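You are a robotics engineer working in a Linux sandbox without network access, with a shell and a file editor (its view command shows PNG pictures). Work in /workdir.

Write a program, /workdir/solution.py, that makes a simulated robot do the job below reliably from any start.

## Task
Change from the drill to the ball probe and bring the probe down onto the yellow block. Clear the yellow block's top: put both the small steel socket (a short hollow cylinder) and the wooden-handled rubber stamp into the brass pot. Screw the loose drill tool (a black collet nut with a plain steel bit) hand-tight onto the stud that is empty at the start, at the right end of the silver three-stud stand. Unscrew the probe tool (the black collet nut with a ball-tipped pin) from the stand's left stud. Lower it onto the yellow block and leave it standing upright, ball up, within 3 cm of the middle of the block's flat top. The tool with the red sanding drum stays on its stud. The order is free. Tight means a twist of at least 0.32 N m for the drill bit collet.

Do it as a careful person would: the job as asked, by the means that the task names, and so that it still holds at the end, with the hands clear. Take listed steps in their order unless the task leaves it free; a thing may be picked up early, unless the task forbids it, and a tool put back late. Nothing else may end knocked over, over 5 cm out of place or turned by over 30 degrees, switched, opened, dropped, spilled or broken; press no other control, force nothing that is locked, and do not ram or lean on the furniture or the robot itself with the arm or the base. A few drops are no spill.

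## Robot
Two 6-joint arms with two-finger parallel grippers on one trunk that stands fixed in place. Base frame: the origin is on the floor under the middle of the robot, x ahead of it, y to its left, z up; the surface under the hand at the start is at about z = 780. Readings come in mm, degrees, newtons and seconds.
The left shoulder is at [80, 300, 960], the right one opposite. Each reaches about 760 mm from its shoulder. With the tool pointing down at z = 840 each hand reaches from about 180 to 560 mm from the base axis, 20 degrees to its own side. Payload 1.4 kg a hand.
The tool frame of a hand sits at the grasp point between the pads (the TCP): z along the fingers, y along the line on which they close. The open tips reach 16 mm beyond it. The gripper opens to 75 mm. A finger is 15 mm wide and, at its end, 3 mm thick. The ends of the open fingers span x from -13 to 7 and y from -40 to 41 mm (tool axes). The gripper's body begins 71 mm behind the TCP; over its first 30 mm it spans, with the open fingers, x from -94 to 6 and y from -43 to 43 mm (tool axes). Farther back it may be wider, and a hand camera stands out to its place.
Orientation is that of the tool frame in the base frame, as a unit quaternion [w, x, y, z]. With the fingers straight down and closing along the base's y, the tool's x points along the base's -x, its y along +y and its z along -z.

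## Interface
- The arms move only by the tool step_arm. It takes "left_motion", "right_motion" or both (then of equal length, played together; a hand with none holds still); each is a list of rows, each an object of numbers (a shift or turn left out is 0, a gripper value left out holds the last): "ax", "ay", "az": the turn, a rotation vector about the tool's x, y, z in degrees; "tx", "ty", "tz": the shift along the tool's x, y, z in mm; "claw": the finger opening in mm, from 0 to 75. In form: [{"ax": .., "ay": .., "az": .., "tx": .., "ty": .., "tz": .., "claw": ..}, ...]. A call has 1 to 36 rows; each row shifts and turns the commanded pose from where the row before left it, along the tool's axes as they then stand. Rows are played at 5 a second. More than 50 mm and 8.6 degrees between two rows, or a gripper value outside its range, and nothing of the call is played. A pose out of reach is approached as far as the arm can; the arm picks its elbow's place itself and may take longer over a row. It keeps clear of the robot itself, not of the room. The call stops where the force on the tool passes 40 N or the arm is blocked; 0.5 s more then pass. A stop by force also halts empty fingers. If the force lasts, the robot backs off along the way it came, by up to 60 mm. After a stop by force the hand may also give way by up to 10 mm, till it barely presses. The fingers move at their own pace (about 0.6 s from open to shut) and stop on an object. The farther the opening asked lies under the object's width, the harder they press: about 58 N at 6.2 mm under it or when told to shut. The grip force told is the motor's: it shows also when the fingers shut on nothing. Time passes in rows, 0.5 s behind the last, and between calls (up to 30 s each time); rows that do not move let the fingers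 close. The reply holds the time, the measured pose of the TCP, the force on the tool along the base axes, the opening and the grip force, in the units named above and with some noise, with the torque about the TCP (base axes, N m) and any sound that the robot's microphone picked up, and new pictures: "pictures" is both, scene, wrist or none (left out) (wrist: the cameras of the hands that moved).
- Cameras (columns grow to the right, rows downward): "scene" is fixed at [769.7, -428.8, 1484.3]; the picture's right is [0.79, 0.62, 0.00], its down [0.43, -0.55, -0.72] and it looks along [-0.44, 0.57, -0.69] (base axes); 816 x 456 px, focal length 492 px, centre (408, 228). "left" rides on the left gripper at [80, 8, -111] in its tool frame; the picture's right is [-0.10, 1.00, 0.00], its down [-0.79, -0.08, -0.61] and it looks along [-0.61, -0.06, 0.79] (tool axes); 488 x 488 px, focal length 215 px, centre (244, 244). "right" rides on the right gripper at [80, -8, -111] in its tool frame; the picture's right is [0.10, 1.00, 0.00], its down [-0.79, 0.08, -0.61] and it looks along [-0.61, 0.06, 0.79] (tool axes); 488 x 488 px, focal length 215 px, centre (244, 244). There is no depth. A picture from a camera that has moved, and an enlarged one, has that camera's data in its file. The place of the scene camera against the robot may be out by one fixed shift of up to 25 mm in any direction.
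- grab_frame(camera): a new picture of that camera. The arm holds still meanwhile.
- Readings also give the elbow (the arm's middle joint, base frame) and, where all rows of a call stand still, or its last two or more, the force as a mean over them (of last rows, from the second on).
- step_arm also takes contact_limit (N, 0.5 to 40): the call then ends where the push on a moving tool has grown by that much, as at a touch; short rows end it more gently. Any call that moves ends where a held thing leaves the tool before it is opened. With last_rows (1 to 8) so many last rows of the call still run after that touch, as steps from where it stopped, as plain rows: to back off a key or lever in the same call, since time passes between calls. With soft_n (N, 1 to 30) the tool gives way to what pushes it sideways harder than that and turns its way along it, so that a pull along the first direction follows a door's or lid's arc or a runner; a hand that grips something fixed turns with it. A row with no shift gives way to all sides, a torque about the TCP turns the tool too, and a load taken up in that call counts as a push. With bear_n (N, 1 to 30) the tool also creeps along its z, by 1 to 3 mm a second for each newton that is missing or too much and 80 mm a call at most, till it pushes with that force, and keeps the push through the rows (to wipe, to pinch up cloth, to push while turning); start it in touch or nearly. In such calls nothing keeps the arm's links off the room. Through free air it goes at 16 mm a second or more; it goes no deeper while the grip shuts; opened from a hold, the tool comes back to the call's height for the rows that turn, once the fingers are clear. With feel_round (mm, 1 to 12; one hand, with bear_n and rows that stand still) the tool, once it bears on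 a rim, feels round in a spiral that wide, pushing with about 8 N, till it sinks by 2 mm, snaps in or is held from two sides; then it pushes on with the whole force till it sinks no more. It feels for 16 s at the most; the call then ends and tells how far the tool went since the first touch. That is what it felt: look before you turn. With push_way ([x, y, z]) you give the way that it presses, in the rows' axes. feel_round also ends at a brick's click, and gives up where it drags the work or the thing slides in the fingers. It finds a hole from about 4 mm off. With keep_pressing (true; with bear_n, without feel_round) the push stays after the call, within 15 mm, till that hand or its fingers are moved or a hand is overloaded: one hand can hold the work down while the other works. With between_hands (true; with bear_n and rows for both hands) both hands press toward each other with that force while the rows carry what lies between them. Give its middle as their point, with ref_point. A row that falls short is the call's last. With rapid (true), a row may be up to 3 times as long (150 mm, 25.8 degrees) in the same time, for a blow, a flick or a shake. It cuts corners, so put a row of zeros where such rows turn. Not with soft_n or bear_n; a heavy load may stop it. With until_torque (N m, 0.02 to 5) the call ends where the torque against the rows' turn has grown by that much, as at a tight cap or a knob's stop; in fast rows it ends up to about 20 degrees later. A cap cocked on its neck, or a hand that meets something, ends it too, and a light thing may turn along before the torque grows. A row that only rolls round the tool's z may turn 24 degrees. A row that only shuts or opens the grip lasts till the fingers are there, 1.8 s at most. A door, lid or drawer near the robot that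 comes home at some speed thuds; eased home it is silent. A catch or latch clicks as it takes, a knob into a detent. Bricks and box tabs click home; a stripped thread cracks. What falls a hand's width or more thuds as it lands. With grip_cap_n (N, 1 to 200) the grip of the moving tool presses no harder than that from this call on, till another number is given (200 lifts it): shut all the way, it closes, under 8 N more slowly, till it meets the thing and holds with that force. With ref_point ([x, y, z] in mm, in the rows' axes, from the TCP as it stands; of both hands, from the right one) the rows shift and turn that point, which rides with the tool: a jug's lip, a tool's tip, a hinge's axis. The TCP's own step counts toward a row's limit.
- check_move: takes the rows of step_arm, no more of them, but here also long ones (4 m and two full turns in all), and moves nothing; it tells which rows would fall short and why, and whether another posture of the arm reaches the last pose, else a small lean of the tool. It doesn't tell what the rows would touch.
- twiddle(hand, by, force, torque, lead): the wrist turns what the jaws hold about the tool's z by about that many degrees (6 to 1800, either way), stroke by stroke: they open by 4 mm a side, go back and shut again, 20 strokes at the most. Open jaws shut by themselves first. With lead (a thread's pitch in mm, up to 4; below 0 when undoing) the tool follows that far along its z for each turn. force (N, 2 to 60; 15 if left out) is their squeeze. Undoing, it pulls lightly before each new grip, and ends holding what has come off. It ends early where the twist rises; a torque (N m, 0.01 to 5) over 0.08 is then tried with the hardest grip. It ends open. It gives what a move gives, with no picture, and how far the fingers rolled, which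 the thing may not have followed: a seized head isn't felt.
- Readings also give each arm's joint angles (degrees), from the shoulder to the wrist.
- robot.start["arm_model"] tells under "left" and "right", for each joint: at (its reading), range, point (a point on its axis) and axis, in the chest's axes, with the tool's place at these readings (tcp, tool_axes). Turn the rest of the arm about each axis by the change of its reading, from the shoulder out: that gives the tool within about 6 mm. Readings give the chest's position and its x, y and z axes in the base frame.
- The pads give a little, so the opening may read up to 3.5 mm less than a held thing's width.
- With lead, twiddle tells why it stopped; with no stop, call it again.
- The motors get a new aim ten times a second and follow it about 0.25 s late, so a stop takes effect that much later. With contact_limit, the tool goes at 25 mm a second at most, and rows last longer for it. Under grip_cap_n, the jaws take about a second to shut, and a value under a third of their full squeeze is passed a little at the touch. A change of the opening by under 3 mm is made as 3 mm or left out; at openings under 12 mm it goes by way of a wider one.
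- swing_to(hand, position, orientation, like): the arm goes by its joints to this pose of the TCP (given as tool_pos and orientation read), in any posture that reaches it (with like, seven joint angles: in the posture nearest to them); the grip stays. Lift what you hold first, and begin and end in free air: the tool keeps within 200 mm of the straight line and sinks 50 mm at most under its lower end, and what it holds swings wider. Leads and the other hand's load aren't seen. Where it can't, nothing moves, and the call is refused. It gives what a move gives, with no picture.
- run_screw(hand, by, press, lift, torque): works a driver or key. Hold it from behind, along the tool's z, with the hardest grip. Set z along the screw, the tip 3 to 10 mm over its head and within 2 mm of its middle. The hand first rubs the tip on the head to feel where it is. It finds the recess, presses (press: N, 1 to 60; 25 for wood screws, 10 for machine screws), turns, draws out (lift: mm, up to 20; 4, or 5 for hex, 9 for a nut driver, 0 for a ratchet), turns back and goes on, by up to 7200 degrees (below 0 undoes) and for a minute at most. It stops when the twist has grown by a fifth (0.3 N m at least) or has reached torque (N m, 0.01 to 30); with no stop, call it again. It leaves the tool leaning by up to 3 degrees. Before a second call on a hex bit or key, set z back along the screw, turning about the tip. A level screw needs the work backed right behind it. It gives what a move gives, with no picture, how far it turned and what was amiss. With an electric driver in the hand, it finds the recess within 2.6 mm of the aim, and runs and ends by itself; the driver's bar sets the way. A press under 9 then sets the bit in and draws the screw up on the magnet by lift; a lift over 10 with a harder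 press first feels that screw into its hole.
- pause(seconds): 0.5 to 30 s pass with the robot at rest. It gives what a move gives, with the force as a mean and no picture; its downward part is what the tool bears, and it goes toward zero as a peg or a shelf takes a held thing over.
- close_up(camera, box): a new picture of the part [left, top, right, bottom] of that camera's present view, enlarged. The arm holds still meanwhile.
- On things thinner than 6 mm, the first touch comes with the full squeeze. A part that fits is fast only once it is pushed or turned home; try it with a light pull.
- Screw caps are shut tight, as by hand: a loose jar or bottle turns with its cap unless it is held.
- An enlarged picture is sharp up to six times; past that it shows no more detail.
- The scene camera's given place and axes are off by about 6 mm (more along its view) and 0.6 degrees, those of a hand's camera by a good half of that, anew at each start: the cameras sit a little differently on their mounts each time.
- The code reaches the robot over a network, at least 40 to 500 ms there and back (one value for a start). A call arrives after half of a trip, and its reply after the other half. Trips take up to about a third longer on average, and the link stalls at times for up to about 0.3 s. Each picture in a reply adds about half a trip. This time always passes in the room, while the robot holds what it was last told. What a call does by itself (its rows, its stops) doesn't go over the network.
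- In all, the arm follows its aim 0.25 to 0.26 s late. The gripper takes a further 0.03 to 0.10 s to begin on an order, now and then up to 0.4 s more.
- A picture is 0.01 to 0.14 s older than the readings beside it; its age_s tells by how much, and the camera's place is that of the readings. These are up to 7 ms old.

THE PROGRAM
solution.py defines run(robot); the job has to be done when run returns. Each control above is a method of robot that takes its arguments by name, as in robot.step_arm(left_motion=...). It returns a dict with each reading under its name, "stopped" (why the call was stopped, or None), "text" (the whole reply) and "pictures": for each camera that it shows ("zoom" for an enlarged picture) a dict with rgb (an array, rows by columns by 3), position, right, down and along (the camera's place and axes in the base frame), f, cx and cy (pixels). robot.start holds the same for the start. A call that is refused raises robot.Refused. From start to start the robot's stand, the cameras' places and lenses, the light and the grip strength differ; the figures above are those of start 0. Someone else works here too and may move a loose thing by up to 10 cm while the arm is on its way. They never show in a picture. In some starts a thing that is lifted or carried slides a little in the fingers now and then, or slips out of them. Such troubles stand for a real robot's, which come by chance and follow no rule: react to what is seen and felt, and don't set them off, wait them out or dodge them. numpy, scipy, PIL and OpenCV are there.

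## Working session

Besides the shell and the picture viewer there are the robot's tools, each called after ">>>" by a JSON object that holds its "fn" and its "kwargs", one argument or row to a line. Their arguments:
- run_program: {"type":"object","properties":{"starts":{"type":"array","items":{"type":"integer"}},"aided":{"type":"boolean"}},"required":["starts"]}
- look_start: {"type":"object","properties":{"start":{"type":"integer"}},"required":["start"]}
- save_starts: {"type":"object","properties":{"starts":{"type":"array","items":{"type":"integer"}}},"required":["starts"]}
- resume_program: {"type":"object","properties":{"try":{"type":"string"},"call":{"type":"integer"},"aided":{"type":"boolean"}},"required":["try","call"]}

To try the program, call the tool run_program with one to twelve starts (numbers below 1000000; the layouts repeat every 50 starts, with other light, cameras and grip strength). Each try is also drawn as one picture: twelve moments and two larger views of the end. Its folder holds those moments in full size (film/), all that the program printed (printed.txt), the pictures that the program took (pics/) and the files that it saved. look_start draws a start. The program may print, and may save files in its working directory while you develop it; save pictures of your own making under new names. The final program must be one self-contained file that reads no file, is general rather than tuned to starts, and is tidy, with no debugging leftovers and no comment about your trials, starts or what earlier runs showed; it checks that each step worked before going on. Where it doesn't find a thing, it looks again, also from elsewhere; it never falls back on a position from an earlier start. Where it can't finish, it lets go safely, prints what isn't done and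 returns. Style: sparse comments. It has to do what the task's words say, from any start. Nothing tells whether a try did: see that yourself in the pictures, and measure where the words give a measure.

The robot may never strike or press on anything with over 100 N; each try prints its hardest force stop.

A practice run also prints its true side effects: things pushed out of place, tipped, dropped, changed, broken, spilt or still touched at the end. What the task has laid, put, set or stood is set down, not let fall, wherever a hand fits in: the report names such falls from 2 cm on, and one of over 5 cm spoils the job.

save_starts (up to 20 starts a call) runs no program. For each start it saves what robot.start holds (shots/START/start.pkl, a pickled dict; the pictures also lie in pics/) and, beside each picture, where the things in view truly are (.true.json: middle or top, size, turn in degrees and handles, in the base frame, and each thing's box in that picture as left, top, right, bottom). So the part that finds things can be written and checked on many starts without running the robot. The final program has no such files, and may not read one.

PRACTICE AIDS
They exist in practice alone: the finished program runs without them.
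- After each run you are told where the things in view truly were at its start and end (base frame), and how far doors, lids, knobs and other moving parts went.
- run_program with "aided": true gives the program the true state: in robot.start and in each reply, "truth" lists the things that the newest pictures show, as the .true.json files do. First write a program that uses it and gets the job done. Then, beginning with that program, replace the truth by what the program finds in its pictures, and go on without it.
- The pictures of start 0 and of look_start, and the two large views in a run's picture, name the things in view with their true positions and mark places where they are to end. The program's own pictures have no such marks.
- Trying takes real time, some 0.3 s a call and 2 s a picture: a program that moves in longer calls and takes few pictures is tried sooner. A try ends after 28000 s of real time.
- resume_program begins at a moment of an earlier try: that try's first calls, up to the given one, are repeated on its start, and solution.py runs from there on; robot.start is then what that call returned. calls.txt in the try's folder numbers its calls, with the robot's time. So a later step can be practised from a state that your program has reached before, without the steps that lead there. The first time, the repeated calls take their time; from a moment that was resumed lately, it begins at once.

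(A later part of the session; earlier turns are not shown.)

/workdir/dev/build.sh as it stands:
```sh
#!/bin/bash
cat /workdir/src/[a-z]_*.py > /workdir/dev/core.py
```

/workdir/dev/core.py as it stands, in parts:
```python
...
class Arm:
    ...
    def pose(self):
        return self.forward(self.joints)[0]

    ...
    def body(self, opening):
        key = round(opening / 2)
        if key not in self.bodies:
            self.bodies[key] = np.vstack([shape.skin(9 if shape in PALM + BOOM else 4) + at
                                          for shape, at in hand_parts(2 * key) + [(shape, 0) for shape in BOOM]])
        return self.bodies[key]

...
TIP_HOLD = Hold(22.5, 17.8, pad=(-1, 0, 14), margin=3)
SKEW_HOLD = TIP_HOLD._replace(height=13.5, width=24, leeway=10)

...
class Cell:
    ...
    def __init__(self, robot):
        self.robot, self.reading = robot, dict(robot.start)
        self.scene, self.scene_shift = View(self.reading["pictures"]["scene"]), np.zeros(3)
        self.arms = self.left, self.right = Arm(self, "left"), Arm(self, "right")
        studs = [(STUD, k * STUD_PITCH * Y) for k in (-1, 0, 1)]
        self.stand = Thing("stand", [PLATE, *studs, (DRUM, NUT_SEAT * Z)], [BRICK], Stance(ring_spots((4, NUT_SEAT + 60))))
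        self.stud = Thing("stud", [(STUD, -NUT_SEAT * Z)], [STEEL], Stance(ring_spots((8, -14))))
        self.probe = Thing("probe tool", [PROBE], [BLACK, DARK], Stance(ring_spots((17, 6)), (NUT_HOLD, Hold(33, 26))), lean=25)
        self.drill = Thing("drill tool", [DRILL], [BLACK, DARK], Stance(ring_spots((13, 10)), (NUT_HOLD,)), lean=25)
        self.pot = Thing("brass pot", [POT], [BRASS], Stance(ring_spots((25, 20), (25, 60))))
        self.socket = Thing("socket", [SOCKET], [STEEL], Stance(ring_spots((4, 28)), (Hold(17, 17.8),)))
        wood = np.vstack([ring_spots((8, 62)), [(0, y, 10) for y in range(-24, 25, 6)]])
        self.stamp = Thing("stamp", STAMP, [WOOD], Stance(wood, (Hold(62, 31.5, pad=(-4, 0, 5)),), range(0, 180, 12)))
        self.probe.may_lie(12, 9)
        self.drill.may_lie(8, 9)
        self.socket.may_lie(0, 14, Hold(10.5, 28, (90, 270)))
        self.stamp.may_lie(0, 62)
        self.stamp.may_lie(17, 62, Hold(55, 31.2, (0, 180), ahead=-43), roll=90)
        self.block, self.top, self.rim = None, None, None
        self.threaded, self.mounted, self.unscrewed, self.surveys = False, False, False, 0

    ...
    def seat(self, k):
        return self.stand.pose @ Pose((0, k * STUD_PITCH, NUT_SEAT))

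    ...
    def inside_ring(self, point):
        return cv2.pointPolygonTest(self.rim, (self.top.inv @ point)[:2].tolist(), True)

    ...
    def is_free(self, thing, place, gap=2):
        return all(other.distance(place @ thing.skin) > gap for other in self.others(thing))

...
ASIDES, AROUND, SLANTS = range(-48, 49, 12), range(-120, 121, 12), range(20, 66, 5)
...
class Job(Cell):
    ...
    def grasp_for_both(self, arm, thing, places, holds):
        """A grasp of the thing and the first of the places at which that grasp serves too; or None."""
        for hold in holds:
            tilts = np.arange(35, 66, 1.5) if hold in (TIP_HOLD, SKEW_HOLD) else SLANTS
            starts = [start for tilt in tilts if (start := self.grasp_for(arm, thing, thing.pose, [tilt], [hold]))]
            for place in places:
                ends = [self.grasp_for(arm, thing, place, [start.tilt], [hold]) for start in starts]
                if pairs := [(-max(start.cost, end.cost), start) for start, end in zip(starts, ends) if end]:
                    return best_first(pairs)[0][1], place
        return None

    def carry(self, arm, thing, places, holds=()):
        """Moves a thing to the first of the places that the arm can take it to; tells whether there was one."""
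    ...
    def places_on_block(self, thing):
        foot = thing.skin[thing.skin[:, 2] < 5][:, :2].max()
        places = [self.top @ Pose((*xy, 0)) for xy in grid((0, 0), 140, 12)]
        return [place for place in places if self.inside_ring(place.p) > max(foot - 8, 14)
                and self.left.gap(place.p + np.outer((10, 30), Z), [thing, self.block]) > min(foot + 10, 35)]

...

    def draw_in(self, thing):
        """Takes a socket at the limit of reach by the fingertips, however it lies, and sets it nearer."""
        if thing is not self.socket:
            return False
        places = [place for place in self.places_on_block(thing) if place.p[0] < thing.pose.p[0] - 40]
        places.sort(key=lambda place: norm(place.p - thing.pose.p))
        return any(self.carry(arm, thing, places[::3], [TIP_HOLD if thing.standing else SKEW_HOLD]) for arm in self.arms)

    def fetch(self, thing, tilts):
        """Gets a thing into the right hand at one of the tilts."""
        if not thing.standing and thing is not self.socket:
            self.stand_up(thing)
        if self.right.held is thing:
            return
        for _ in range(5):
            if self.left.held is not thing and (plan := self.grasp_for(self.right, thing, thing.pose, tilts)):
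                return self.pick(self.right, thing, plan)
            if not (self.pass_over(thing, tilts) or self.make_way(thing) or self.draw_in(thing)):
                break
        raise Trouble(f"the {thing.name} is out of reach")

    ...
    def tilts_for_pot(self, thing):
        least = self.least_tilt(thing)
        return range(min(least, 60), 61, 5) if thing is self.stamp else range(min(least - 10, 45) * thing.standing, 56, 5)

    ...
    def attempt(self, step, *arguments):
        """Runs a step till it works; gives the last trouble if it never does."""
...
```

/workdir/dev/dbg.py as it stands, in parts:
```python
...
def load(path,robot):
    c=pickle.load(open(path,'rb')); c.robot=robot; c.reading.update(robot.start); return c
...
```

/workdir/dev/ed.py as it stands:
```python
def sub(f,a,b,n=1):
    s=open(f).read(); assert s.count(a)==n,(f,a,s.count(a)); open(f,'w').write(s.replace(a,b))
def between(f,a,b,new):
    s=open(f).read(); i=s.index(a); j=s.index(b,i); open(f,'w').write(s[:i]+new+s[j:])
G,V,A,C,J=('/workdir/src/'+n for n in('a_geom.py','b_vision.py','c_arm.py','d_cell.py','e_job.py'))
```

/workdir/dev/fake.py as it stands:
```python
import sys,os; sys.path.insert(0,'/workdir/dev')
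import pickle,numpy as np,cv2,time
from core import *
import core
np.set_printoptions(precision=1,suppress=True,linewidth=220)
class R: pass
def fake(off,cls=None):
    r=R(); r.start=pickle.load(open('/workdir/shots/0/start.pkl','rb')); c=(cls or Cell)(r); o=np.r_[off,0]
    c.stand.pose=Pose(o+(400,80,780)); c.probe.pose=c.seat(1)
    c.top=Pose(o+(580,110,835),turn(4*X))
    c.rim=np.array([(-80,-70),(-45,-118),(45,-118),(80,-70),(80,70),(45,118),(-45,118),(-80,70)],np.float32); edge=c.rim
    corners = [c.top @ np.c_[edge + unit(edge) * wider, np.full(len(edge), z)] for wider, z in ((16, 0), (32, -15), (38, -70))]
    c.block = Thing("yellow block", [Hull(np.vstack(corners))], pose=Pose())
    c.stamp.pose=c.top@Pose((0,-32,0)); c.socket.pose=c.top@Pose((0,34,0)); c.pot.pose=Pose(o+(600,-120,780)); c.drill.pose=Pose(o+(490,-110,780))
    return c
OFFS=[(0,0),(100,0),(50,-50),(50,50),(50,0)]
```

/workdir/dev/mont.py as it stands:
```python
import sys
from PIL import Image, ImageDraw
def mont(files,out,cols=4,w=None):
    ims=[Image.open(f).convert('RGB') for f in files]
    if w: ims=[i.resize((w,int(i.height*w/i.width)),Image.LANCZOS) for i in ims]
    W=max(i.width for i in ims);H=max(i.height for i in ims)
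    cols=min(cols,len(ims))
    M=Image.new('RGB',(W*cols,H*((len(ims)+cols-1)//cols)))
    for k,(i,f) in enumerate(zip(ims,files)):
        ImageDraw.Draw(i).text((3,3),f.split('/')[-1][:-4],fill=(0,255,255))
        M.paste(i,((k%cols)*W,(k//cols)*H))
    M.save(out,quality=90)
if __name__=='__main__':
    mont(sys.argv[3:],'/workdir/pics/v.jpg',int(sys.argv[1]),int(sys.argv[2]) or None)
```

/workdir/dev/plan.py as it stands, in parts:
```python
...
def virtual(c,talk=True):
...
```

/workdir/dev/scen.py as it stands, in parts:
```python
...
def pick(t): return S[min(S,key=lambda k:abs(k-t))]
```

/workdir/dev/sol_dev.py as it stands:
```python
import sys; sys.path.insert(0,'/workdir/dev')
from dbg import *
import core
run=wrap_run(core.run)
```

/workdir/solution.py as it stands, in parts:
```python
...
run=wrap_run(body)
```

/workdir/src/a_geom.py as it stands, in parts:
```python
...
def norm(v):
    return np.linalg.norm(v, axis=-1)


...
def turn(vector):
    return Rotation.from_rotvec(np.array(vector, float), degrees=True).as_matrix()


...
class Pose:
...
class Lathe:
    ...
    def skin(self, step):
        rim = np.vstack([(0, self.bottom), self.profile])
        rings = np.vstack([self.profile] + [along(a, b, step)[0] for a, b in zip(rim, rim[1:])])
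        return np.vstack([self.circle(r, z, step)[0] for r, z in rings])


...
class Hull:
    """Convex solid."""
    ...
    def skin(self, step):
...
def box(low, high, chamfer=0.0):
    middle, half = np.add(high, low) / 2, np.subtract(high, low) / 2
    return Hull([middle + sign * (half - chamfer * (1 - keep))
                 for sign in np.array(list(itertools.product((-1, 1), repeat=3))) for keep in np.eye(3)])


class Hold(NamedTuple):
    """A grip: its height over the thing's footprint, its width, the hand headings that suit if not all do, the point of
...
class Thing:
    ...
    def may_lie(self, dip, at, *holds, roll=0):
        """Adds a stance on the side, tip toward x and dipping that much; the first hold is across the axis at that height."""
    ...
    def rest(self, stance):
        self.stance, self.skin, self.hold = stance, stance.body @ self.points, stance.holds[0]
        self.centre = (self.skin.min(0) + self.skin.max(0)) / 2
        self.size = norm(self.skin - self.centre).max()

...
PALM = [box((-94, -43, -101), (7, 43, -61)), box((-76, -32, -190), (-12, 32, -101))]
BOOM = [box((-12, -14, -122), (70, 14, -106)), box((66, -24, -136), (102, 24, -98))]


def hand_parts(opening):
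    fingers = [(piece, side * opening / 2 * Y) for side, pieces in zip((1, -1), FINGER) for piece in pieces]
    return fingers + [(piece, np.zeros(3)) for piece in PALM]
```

View /workdir/pics/v.jpg

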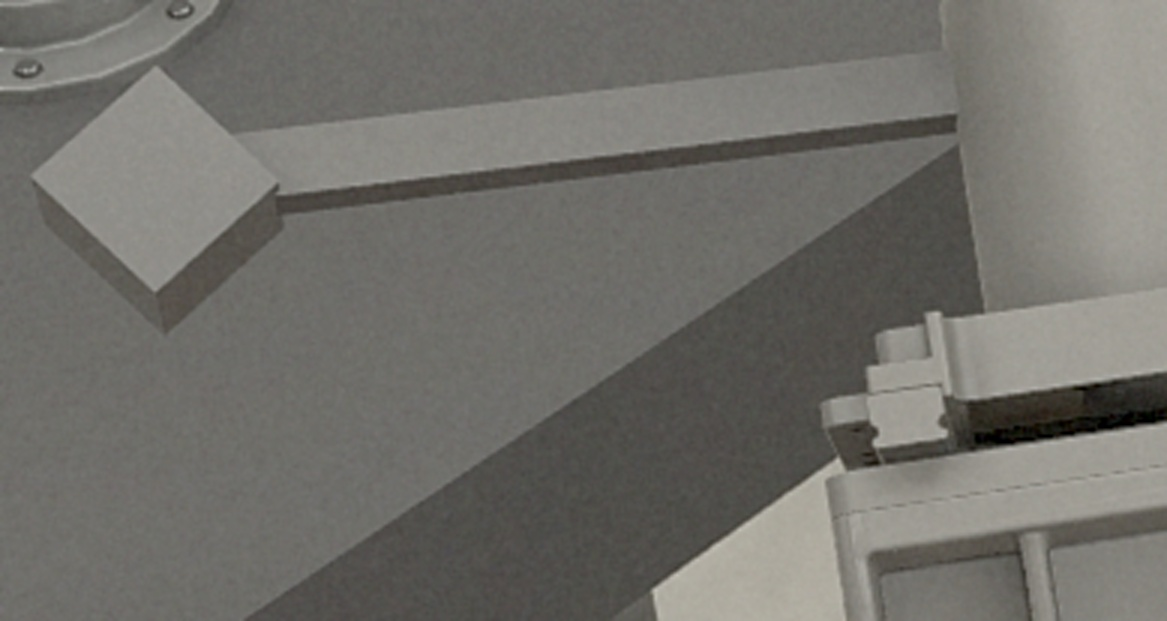

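```bash
cd /workdir/dev; python - <<'E'
from ed import *
sub(G,'''BOOM = [box((-12, -14, -122), (70, 14, -106)), box((66, -24, -136), (102, 24, -98))]
''','''CAMERA = [box((-12, -14, -124), (72, 14, -110)),
          Hull([(x, y, z) for x, z in ((87, -101), (102, -121), (84, -137), (68, -116)) for y in (-22, 22)])]
''')
sub(A,'''            self.bodies[key] = np.vstack([shape.skin(9 if shape in PALM + BOOM else 4) + at
                                          for shape, at in hand_parts(2 * key) + [(shape, 0) for shape in BOOM]])
''','''            self.bodies[key] = np.vstack([shape.skin(9 if shape in PALM + CAMERA else 4) + at
                                          for shape, at in hand_parts(2 * key) + [(shape, 0) for shape in CAMERA]])
''')
E
./build.sh; python plan.py
cat > cover6.py <<'E'
from plan import *
off=OFFS[int(sys.argv[1])]; lying=int(sys.argv[2]); print(off,'lying'*lying)
for x in (72,56,32,0,-32,-60):
    row=''
    for y in (90,60,34,10,-15,-45):
      row+=' |'
      for yaw in ((-45,0,45,90) if lying else (0,)):
        c=fake(off,Job); virtual(c,False); c.drill.pose=c.seat(-1); s=c.socket; s.rest(s.stances[lying]); s.pose=c.top@Pose((x,y,0),turn(yaw*Z))
        if c.inside_ring(s.pose.p)<5 or norm(np.array([x,y-34]))>105 or not c.is_free(s,s.pose,8): row+='     '; continue
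        try: c.fetch(s,c.tilts_for_pot(s)); row+='%5s'%c.trace
        except Trouble: row+='%5s'%(c.trace+'X')
    print('%4d'%x,row,flush=True)
E
(python cover6.py 1 0; timeout 400 python cover6.py 3 1) > /tmp/c1.txt & timeout 500 python cover6.py 1 1 > /tmp/c3.txt; wait; cat /tmp/c1.txt /tmp/c3.txt
```

```text
(0, 0)
  pick drill tool right tilt 20 J3 87 (13, 41.5)
  sweep 120
  pick socket left tilt 25 J3 55 (17, 17.8)
  set [520.   38.2 830. ] lean 0 tilt 23 head -30 [31.  49.9 62.  45.1 93.7 -0.1]
  pick socket right tilt 25 J3 50 (17, 17.8)
  release tilt 33 low 16 lean 8 J3 59 2.7s
  pick stamp right tilt 45 J3 53 (62, 31.5)
  release tilt 45 low 13 lean 0 J3 85 0.3s
  probe tilt 25 J3 49 sweep 120
  set [580. 110. 835.] lean 0 tilt 24 head -20 [21.5 56.9 49.1 50.4 94.  -0.3]
(100, 0)
  pick drill tool right tilt 25 J3 55 (13, 41.5)
  sweep 120
  pick socket left tilt 45 J3 49 (17, 17.8)
  set [620.   38.2 830. ] lean 0 tilt 45 head -1 [ 30.3  57.7  55.7  26.6 112.9  19.2]
  pick socket right tilt 45 J3 49 (17, 17.8)
  release tilt 53 low 37 lean 8 J3 47 4.2s
  pick stamp left tilt 50 J3 43 (62, 31.5)
  set [632.   38.2 830. ] lean 0 tilt 47 head -49 [ 21.4  55.   53.4  27.3  72.2 -21. ]
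  pick stamp right tilt 55 J3 61 (62, 31.5)
  release tilt 55 low 13 lean 0 J3 61 1.0s
  probe tilt 50 J3 59 sweep 120
  set [680. 110. 835.] lean 0 tilt 49 head -17 [18.2 57.6 59.2 14.4 93.3 -2.2]
(50, -50)
  pick drill tool right tilt 20 J3 75 (13, 41.5)
  sweep 120
  pick socket left tilt 35 J3 42 (17, 17.8)
  set [570.  -11.8 830. ] lean 0 tilt 32 head -43 [ 31.2  60.   46.   41.8  85.9 -11.9]
  pick socket right tilt 30 J3 52 (17, 17.8)
  release tilt 38 low 19 lean 8 J3 49 3.0s
  pick stamp right tilt 50 J3 56 (62, 31.5)
  release tilt 50 low 13 lean 0 J3 80 0.3s
  probe tilt 40 J3 50 sweep 120
  set [630.  60. 835.] lean 0 tilt 39 head -23 [24.  58.9 50.8 31.9 93.6 -1.4]
(50, 50)
  pick drill tool right tilt 20 J3 57 (13, 41.5)
  sweep 120
  pick socket left tilt 30 J3 47 (17, 17.8)
  set [570.   88.2 830. ] lean 0 tilt 27 head -47 [ 21.6  52.1  58.9  43.1  81.2 -23.6]
  pick socket right tilt 45 J3 60 (17, 17.8)
  release tilt 45 low 28 lean 0 J3 48 3.6s
  pick stamp right tilt 60 J3 43 (62, 31.5)
  release tilt 60 low 13 lean 0 J3 82 0.3s
  probe tilt 35 J3 58 sweep 120
  set [630. 160. 835.] lean 0 tilt 34 head -14 [15.2 53.8 58.2 33.9 94.  -1.1]
(50, 0)
  pick drill tool right tilt 20 J3 68 (13, 41.5)
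  sweep 120
  pick socket left tilt 35 J3 54 (17, 17.8)
  set [570.   38.2 830. ] lean 0 tilt 32 head -51 [ 25.5  53.5  58.   38.4  78.7 -23.4]
  pick socket right tilt 35 J3 50 (17, 17.8)
  release tilt 43 low 25 lean 8 J3 54 3.5s
  pick stamp right tilt 55 J3 52 (62, 31.5)
  release tilt 55 low 13 lean 0 J3 82 0.3s
  probe tilt 40 J3 62 sweep 120
  set [630. 110. 835.] lean 0 tilt 39 head -18 [19.7 52.9 62.1 26.3 93.7 -1.4]
(100, 0) 
  72  |      |  llr |  llr | lllr |   lX |     
  56  |   lr |  llr | lllr | lllr | lllr | lllr
  32  |   lr |   lr |   lr |   lr |      |     
   0  |   lr |   lr |   lr |      |      |     
 -32  |   lr |   lr |   lr |   lr |      |     
 -60  |      |   lr |   lr |   lr |    r |    r
(50, 50) lying
  72  |                     |  llr   lr lllr  llX |  llr  llrlllllXllllX |lllllX  llrlllllXlllllX | lllX  llrllllr lllX |                    
(100, 0) lying
  72  |                     | lllr  llr  llX  llX |    X    X    X    X |   lX   lX   lX   lX |   lX   lX   lX   lX |                    
```

```bash
cd /workdir/dev; python - <<'E'
from ed import *
sub(C,'SKEW_HOLD = TIP_HOLD._replace(height=13.5, width=24, leeway=10)','SKEW_HOLD = TIP_HOLD._replace(height=12, width=24, leeway=10)')
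sub(C,'self.socket.may_lie(0, 14, Hold(10.5, 28, (90, 270)))','self.socket.may_lie(0, 14, Hold(10.5, 28, (90, 270)), SKEW_HOLD)')
sub(J,'tilts = np.arange(35, 66, 1.5) if hold in (TIP_HOLD, SKEW_HOLD) else SLANTS','tilts = np.arange(35, 63, 1.5) if hold in (TIP_HOLD, SKEW_HOLD) else SLANTS')
between(J,'    def draw_in(self','    def fetch(self','''    def draw_in(self, thing):
        """Takes a socket that stands at the limit of reach by the fingertips and sets it nearer."""
        if thing is not self.socket or not thing.standing:
            return False
        places = [place for place in self.places_on_block(thing) if place.p[0] < thing.pose.p[0] - 40]
        places.sort(key=lambda place: norm(place.p - thing.pose.p))
        return any(self.carry(arm, thing, places[::3], [TIP_HOLD]) for arm in self.arms)

''')
E
./build.sh
timeout 550 python cover6.py 3 1 > /tmp/c1.txt & timeout 550 python cover6.py 1 1 > /tmp/c3.txt; wait; cat /tmp/c1.txt /tmp/c3.txt
```

```text
(50, 50) lying
  72  |                     |   lr   lr   lr   lr |   lr   lr   lr   lr |   lr   lr   lr   lr |   lr   lr   lr   lr |                    
  56  |   lr   lr   lr   lr |   lr   lr   lr   lr |   lr   lr   lr   lr |   lr   lr   lr   lr |   lr   lr   lr   lr |  llr  llr  llr  llr
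  32  |   lr   lr   lr   lr |   lr   lr   lr   lr |   lr   lr   lr   lr |   lr                |                     |                    
   0  |   lr   lr   lr   lr |   lr   lr   lr   lr |   lr   lr   lr   lr |                     |                     |                    
 -32  |   lr   lr   lr   lr |   lr   lr   lr   lr |   lr   lr   lr   lr |              r      |                     |                    
 -60  |                     |   lr   lr   lr   lr |   lr   lr   lr   lr |    r    r    r    r |    r    r    r    r |    r    r    r    r
(100, 0) lying
  72  |                     |   lr   lr   lr   lr |    X    X    X    X |   lX   lX   lX   lX |   lX   lX   lX   lX |                    
  56  |   lr   lr   lr   lr |   lr   lr   lr   lr |   lr   lr   lr   lr |  llr  llr  llr  llr |   lX   lX   lX   lX |   lX   lX   lX   lX
  32  |   lr   lr   lr   lr |   lr   lr   lr   lr |   lr   lr   lr   lr |  llr                |                     |                    
   0  |   lr   lr   lr   lr |   lr   lr   lr   lr |   lr   lr   lr   lr |                     |                     |                    
```

```bash
cd /workdir; cat dev/sol_res.py dev/scen.py; for s in 87 89 111; do ls runs/033_start$s | grep state | head -16 | tr '\n' ' '; echo; done
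```

```text
import sys; sys.path.insert(0,'/workdir/dev')
from dbg import *
import core, scen
def body(robot):
    run,state,code=scen.pick(robot.start['time_s'])
    job=restore(run,state,robot); exec(code,dict(globals(),job=job))
run=wrap_run(body)
S={374.4:('029_start76','state_219',"print(job.attempt(job.put_in_pot,job.stamp)); job.attempt(job.let_go); job.attempt(job.park)")}
def pick(t): return S[min(S,key=lambda k:abs(k-t))]
state_023.pkl state_124.pkl state_135.pkl state_147.pkl state_150.pkl state_165.pkl state_169.pkl state_177.pkl state_180.pkl state_227.pkl state_228.pkl state_229.pkl state_230.pkl state_231.pkl state_232.pkl state_371.pkl 
state_025.pkl state_138.pkl state_142.pkl state_147.pkl state_159.pkl state_173.pkl state_177.pkl state_178.pkl state_179.pkl state_180.pkl state_181.pkl state_195.pkl state_206.pkl state_209.pkl state_240.pkl state_245.pkl 
state_023.pkl state_1004.pkl state_1007.pkl state_1015.pkl state_1016.pkl state_1031.pkl state_147.pkl state_160.pkl state_172.pkl state_175.pkl state_192.pkl state_198.pkl state_211.pkl state_214.pkl state_229.pkl state_243.pkl 
```

```bash
cd /workdir; cat > dev/mk.py <<'E'
"usage: mk.py RUN:CALL[:code] ... -> scen.py"
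import sys,pickle
FULL="[print(job.attempt(*s),job.attempt(job.let_go)) for s in ([job.put_in_pot,job.socket],[job.put_in_pot,job.stamp])]; job.attempt(job.park)"
S={}
for a in sys.argv[1:]:
    run,n,*code=a.split(':',2); start,calls=pickle.load(open(f'/workdir/runs/{run}/calls.pkl','rb')); t=[r['time_s'] for _,_,r in calls[:int(n)] if 'time_s' in r][-1]
    S[t]=(run,f'state_{int(n):03d}',code[0] if code else FULL); print(run,n,t)
open('/workdir/dev/scen.py','w').write(f'S={S!r}\ndef pick(t): return S[min(S,key=lambda k:abs(k-t))]\n')
E
python dev/mk.py 033_start89:147 033_start111:192 033_start87:165; cp dev/sol_res.py solution.py
```

```text
033_start89 147 298.0
033_start111 192 336.8
033_start87 165 329.6
```

>>> {"fn": "resume_program", "kwargs": {
  "try": "033_start89",
  "call": 147
}}

```text
start 89: the program ran to its end; ended at 495 s after 124 calls; force stops 0; side effects: none; picture: runs/035_start89/film.png
truly, at the start (base frame, mm): socket middle [630.0, 194.0, 852.0], turned -90.0 degrees; brass oil pot middle [650.0, -70.0, 820.0], turned -90.0 degrees; rubber stamp middle [630.0, 128.0, 872.0], turned -90.0 degrees; right collet stud middle [450.0, 45.0, 809.0], turned -90.0 degrees; left collet stud middle [450.0, 215.0, 809.0], turned -90.0 degrees; ball probe collet middle [450.0, 215.0, 853.0], turned -90.0 degrees; yellow block top top [630.0, 160.0, 835.0], turned 0.0 degrees; sanding drum collet middle [450.0, 130.0, 853.0], turned -90.0 degrees; sanding block middle [430.0, 530.0, 795.0], turned -80.0 degrees; small yellow block middle [628.0, 160.0, 813.0], turned 0.0 degrees; drill bit collet middle [540.0, -60.0, 817.0], turned -90.0 degrees; sponge middle [430.0, 680.0, 796.0]; index card middle [560.0, 690.0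, 781.0], turned -95.0 degrees
truly, at the end (base frame, mm): socket middle [674.0, -65.0, 792.0], turned -156.0 degrees; brass oil pot middle [656.0, -72.0, 820.0], turned -87.0 degrees; rubber stamp middle [650.0, -73.0, 837.0], turned -111.0 degrees; right collet stud middle [450.0, 45.0, 809.0], turned -90.0 degrees; left collet stud middle [450.0, 215.0, 809.0], turned -90.0 degrees; ball probe collet middle [450.0, 215.0, 853.0], turned -90.0 degrees; yellow block top top [630.0, 160.0, 835.0], turned 0.0 degrees; sanding block middle [430.0, 530.0, 795.0], turned -80.0 degrees; sanding drum collet middle [450.0, 130.0, 853.0], turned -90.0 degrees; drill bit collet middle [450.0, 45.0, 853.0], turned -9.0 degrees; sponge middle [430.0, 680.0, 796.0]; small yellow block middle [628.0, 160.0, 813.0], turned 0.0 degrees
None None
None None
```

>>> {"fn": "resume_program", "kwargs": {
  "try": "033_start111",
  "call": 192
}}

```text
start 111: the program ran to its end; ended at 606 s after 160 calls; force stops 0; side effects: none; picture: runs/036_start111/film.png
truly, at the start (base frame, mm): socket middle [680.0, 144.0, 852.0], turned -90.0 degrees; brass oil pot middle [700.0, -120.0, 820.0], turned -90.0 degrees; rubber stamp middle [680.0, 78.0, 872.0], turned -90.0 degrees; right collet stud middle [500.0, -5.0, 809.0], turned -90.0 degrees; left collet stud middle [500.0, 165.0, 809.0], turned -90.0 degrees; ball probe collet middle [500.0, 165.0, 853.0], turned -90.0 degrees; yellow block top top [680.0, 110.0, 835.0], turned 0.0 degrees; sanding block middle [480.0, 480.0, 795.0], turned -80.0 degrees; sanding drum collet middle [500.0, 80.0, 853.0], turned -90.0 degrees; drill bit collet middle [590.0, -110.0, 817.0], turned -90.0 degrees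; small yellow block middle [678.0, 110.0, 813.0], turned 0.0 degrees; sponge middle [480.0, 630.0, 796.0]; index card middle [610.0, 640.0, 781.0], turned -95.0 degrees
truly, at the end (base frame, mm): brass oil pot middle [788.0, -102.0, 820.0], turned -86.0 degrees; rubber stamp middle [781.0, -109.0, 838.0], turned -138.0 degrees; right collet stud middle [500.0, -5.0, 809.0], turned -90.0 degrees; left collet stud middle [500.0, 165.0, 809.0], turned -90.0 degrees; ball probe collet middle [500.0, 165.0, 853.0], turned -90.0 degrees; yellow block top top [680.0, 110.0, 835.0], turned 0.0 degrees; sanding block middle [480.0, 480.0, 795.0], turned -80.0 degrees; sanding drum collet middle [500.0, 80.0, 853.0], turned -90.0 degrees; sponge middle [480.0, 630.0, 796.0]; drill bit collet middle [500.0, -5.0, 853.0], turned -10.0 degrees
None None
None None
```

>>> {"fn": "resume_program", "kwargs": {
  "try": "033_start87",
  "call": 165
}}

```text
start 87: the program ran to its end; ended at 520 s after 106 calls; force stops 0; side effects: none; picture: runs/037_start87/film.png
truly, at the start (base frame, mm): socket middle [630.0, 194.0, 852.0], turned -90.0 degrees; brass oil pot middle [650.0, -70.0, 820.0], turned -90.0 degrees; rubber stamp middle [630.0, 128.0, 872.0], turned -90.0 degrees; right collet stud middle [450.0, 45.0, 809.0], turned -90.0 degrees; left collet stud middle [450.0, 215.0, 809.0], turned -90.0 degrees; ball probe collet middle [450.0, 215.0, 853.0], turned -90.0 degrees; yellow block top top [630.0, 160.0, 835.0], turned 0.0 degrees; sanding drum collet middle [450.0, 130.0, 853.0], turned -90.0 degrees; sanding block middle [430.0, 530.0, 795.0], turned -80.0 degrees; small yellow block middle [628.0, 160.0, 813.0], turned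 0.0 degrees; drill bit collet middle [540.0, -60.0, 817.0], turned -90.0 degrees; sponge middle [430.0, 680.0, 796.0]; index card middle [560.0, 690.0, 781.0], turned -95.0 degrees
truly, at the end (base frame, mm): brass oil pot middle [731.0, -16.0, 820.0], turned -93.0 degrees; rubber stamp middle [727.0, -18.0, 845.0], turned -103.0 degrees; right collet stud middle [450.0, 45.0, 809.0], turned -90.0 degrees; left collet stud middle [450.0, 215.0, 809.0], turned -90.0 degrees; ball probe collet middle [450.0, 215.0, 853.0], turned -90.0 degrees; yellow block top top [630.0, 160.0, 835.0], turned 0.0 degrees; sanding block middle [430.0, 530.0, 795.0], turned -80.0 degrees; sanding drum collet middle [450.0, 130.0, 853.0], turned -90.0 degrees; drill bit collet middle [450.0, 45.0, 853.0], turned -14.0 degrees; sponge middle [430.0, 680.0, 796.0]; small yellow block middle [628.0, 160.0, 813.0], turned 0.0 degrees
None None
None None
```

```bash
cd /workdir; grep -E "^X!|^X~|BUG|^X< s" runs/03[567]_*/log.txt | cut -c1-150; sed -n '/^X> put_in_pot socket/,/^X> put_in_pot stamp/p' runs/036_start111/log.txt | cut -c1-150 | head -60; ls runs/036_start111/film; python - <<'E'
import glob,subprocess
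fs=sorted(glob.glob('/workdir/runs/036_start111/fit*brass*.jpg'))
print(len(fs),[f[-16:] for f in fs])
subprocess.run(['python','dev/mont.py','5','260',*fs[:15]])
E
```

```text
runs/035_start89/log.txt:X< socket_release [10.3  3.  67.2] tilt 48 low 46 2.4s
runs/035_start89/log.txt:X< socket_release [10.   5.3 67. ] tilt 48 low 46 2.3s
runs/035_start89/log.txt:X< socket_release [10.9  3.1 67. ] tilt 48 low 47 2.2s
runs/035_start89/log.txt:X< stamp_release [-6.4 -2.6 81. ] tilt 50 low 17 0.1s
runs/035_start89/log.txt:X< stamp_release [-6.5 -2.6 81.2] tilt 50 low 17 0.1s
runs/035_start89/log.txt:X< stamp_release [-6.  -2.2 81.2] tilt 50 low 16 0.1s
runs/036_start111/log.txt:X< socket_release [-10.3  -3.   88.2] tilt 77 low 67 3.7s
runs/036_start111/log.txt:X< socket_release [-10.4  -3.1  88.1] tilt 77 low 70 3.4s
runs/036_start111/log.txt:X< socket_release [-14.2  -4.2  88.1] tilt 77 low 72 3.6s
runs/036_start111/log.txt:X< stamp_release [-21.7  -6.6  77. ] tilt 76 low 17 0.5s
runs/036_start111/log.txt:X< stamp_release [-22.6  -6.4  81.5] tilt 78 low 19 0.7s
runs/036_start111/log.txt:X< stamp_release [-21.4  -6.   77.1] tilt 76 low 16 0.4s
runs/036_start111/log.txt:X! search: the stamp was not found
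runs/036_start111/log.txt:X! put_in_pot: the stamp was not found
runs/037_start87/log.txt:X< socket_release [ 8.2  3.4 76. ] tilt 66 low 47 2.9s
runs/037_start87/log.txt:X< socket_release [ 8.9  3.8 76. ] tilt 66 low 48 2.9s
runs/037_start87/log.txt:X< socket_release [ 8.9  3.8 76. ] tilt 66 low 49 2.9s
runs/037_start87/log.txt:X< stamp_release [-10.1  -4.3  75.3] tilt 63 low 16 0.2s
runs/037_start87/log.txt:X< stamp_release [-11.4  -4.8  75. ] tilt 64 low 16 0.1s
runs/037_start87/log.txt:X< stamp_release [-11.8  -5.   74.9] tilt 65 low 15 0.1s
X> put_in_pot socket
X> search brass pot
#1 grab_frame {'camera': 'right'}
   detect[1] brass pot [791.4 -94.8 780.2] [-0.3  0.   0. ] share 0.90 0.4s
#2 close_up {'camera': 'right', 'box': [164, 41, 315, 192]}
   detect[2] brass pot [789.4 -95.5 781.6] [-0.4  0.4  0. ] share 0.91 0.3s
#3 t=343.0 step_arm r n=18   p=[291.4, -358.0, 981.1] F=[-1.1, 1.2, -2.0] M=[-0.01, -0.05, -0.02] w=18.3 g=53.9
#4 close_up {'camera': 'scene', 'box': [57, 285, 255, 395]}
   detect[3] brass pot [789.1 -94.2 783. ] [0.1 0.1 0. ] share 1.00 0.3s
X> search socket
X> socket_release
X< socket_release [-10.3  -3.   88.2] tilt 77 low 67 3.7s
#5 t=352.2 step_arm r n=20   p=[778.2, -115.0, 902.8] F=[-4.8, -1.5, 0.5] M=[0.02, 0.13, -0.06] w=18.3 g=54.0
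#6 close_up {'camera': 'right', 'box': [198, 188, 289, 279]}
   fit[4] socket [ 8.5  0.2 19.9] [  63.  -121.8  -26.3] moved [-0.1  0.   0.1 -0.1 -0.2  0.1] share 0.90
#7 close_up {'camera': 'right', 'box': [116, 0, 421, 305]}
   detect[5] brass pot [788.6 -92.4 782.7] [-0.2  0.2  0. ] share 0.97 0.2s
X> socket_release
X< socket_release [-10.4  -3.1  88.1] tilt 77 low 70 3.4s
#8 t=358.1 step_arm r n=3   p=[786.2, -103.4, 891.1] F=[-14.7, -5.1, 1.6] M=[0.01, -0.07, 0.05] w=18.3 g=53.7
#9 t=359.1 step_arm r n=1   p=[782.4, -103.6, 877.1] F=[4.7, 1.3, -2.0] M=[-0.04, 0.06, 0.04] w=18.3 g=54.3
#10 t=360.1 step_arm r n=1   p=[782.9, -106.0, 877.4] F=[2.9, 0.5, -1.8] M=[-0.04, 0.02, -0.01] w=18.0 g=54.1
#11 t=361.1 step_arm r n=1   p=[782.8, -105.2, 878.3] F=[5.7, 1.5, -3.7] M=[-0.02, -0.04, 0.01] w=18.0 g=53.8
#12 close_up {'camera': 'right', 'box': [137, 22, 370, 255]}
#13 t=362.9 pause r n=0  {'seconds': 0.7} p=[782.5, -103.7, 879.0] F=[-2.0, -0.7, -2.1] M=[-0.02, 0.0, 0.01] w=18.0 g=53.9
#14 close_up {'camera': 'right', 'box': [137, 22, 370, 255]}
   detect[6] brass pot [789.6 -91.6 784.8] [-0.  -0.3  0. ] share 0.99 0.2s
X> socket_release
X< socket_release [-14.2  -4.2  88.1] tilt 77 low 72 3.6s
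#15 t=368.1 step_arm r n=1   p=[781.1, -104.7, 885.5] F=[5.2, 1.1, -2.1] M=[-0.02, 0.03, 0.01] w=18.0 g=54.1
#16 t=369.0 step_arm r n=1   p=[779.8, -105.1, 884.5] F=[10.6, 2.2, -2.8] M=[-0.04, 0.04, -0.01] w=18.0 g=54.5
#17 t=370.3 step_arm r n=2   p=[780.9, -104.3, 884.9] F=[-10.3, -2.3, 0.6] M=[0.06, -0.1, -0.01] w=18.0 g=54.4
#18 t=371.5 step_arm r n=1   p=[780.4, -105.3, 870.1] F=[-16.6, -5.2, 2.6] M=[0.07, -0.11, 0.0] w=18.0 g=54.1
X> release 5 110
#19 t=373.2 step_arm r n=2 [23.0]  p=[780.3, -105.1, 871.2] F=[1.1, 0.0, -1.2] M=[-0.01, 0.01, 0.0] w=23.1 g=0.0
#20 t=375.8 step_arm r n=9   p=[773.3, -106.2, 968.6] F=[-0.6, -0.8, -1.0] M=[0.07, -0.07, 0.03] w=23.1 g=0.0
#21 close_up {'camera': 'right', 'box': [108, 0, 443, 335]}
   detect[7] brass pot [789.5 -91.3 784.1] [ 0.4 -0.8 -0. ] share 0.88 0.1s
X> search brass pot
X> search socket
#22 close_up {'camera': 'right', 'box': [96, 0, 456, 361]}
   detect[8] brass pot [789.5 -91.4 784. ] [ 0.3 -0.8  0. ] share 0.88 0.1s
#23 t=381.3 step_arm r n=19   p=[291.5, -361.7, 981.5] F=[4.6, 0.8, 2.8] M=[0.0, -0.02, -0.02] w=23.1 g=0.1
#24 close_up {'camera': 'scene', 'box': [52, 280, 264, 399]}
   detect[9] brass pot [788.3 -93.3 783. ] [ 0.1  0.1 -0. ] share 0.99 0.3s
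#25 t=386.1 step_arm r n=16   p=[670.6, -132.8, 987.3] F=[-12.8, -4.2, -4.7] M=[0.03, -0.02, 0.06] w=23.1 g=0.0
#26 close_up {'camera': 'right', 'box': [184, 44, 311, 171]}
   detect[10] brass pot [786.7 -92.6 780.9] [-0.3 -0.1  0. ] share 0.96 0.3s
#27 t=389.0 step_arm r n=6   p=[651.8, -49.7, 969.4] F=[-2.4, -2.1, 0.3] M=[-0.01, 0.05, 0.09] w=23.1 g=0.1
#28 close_up {'camera': 'right', 'box': [171, 38, 299, 166]}
   detect[11] brass pot [786.2 -94.8 783.1] [-0.5 -0.3  0. ] share 0.92 0.3s
#29 t=394.3 step_arm r n=18   p=[293.5, -361.5, 976.8] F=[4.8, -0.9, 2.4] M=[-0.04, 0.02, 0.0] w=23.1 g=0.0
#30 t=399.0 step_arm l n=19   p=[649.8, -29.8, 971.4] F=[-1.8, 1.9, -0.1] M=[-0.01, 0.1, 0.02] w=32.1 g=0.1
#31 close_up {'camera': 'left', 'box': [182, 56, 305, 180]}
#32 t=400.8 pause r n=0  {'seconds': 0.7} p=[292.7, -361.4, 976.3] F=[2.8, -1.4, 0.8] M=[-0.03, -0.03, 0.01] w=23.1 g=0.1
#33 close_up {'camera': 'left', 'box': [182, 56, 305, 180]}
   detect[12] brass pot [ 786.4 -100.6  781.8] [-0.4  0.2  0. ] share 0.95 0.4s
#34 t=406.2 step_arm l n=19   p=[301.6, 357.5, 977.0] F=[2.2, -0.7, 1.0] M=[0.02, -0.02, 0.01] w=32.1 g=0.0
#35 close_up {'camera': 'scene', 'box': [0, 236, 394, 456]}
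   detect[13] socket [ 867.1 -188.2  780. ] [-0.3  0.   0. ] share 0.32 0.3s
00_0s.png
01_25s.png
02_56s.png
03_84s.png
04_113s.png
05_142s.png
06_182s.png
07_236s.png
08_294s.png
09_394s.png
10_496s.png
11_606s.png
14 ['fit001_brass.jpg', 'fit002_brass.jpg', 'fit003_brass.jpg', 'fit005_brass.jpg', 'fit006_brass.jpg', 'fit007_brass.jpg', 'fit008_brass.jpg', 'fit009_brass.jpg', 'fit010_brass.jpg', 'fit011_brass.jpg', 'fit012_brass.jpg', 'fit054_brass.jpg', 'fit055_brass.jpg', 'fit056_brass.jpg']
```

View /workdir/pics/v.jpg

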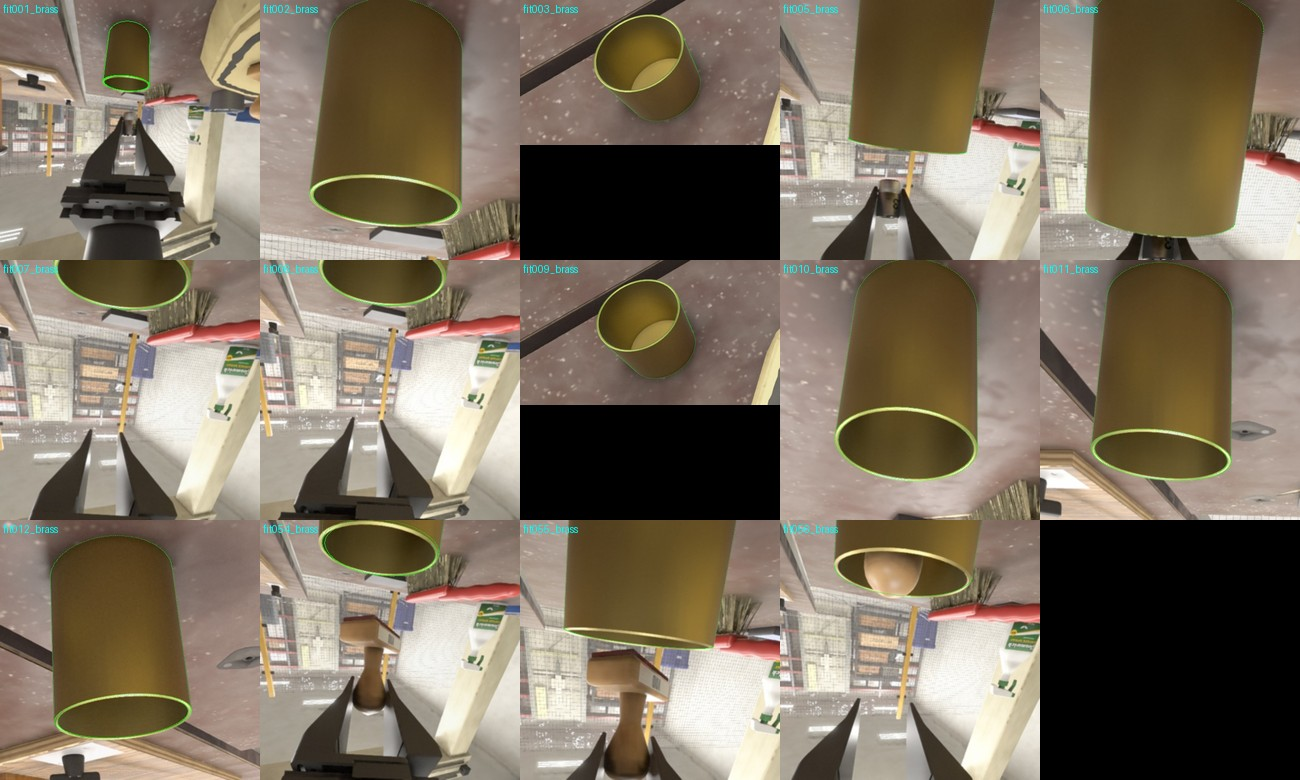

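```bash
cd /workdir; cp dev/sol_dev.py solution.py; cp -r src src_038; cp dev/core.py dev/core_038.py
```

```text
(no output)
```

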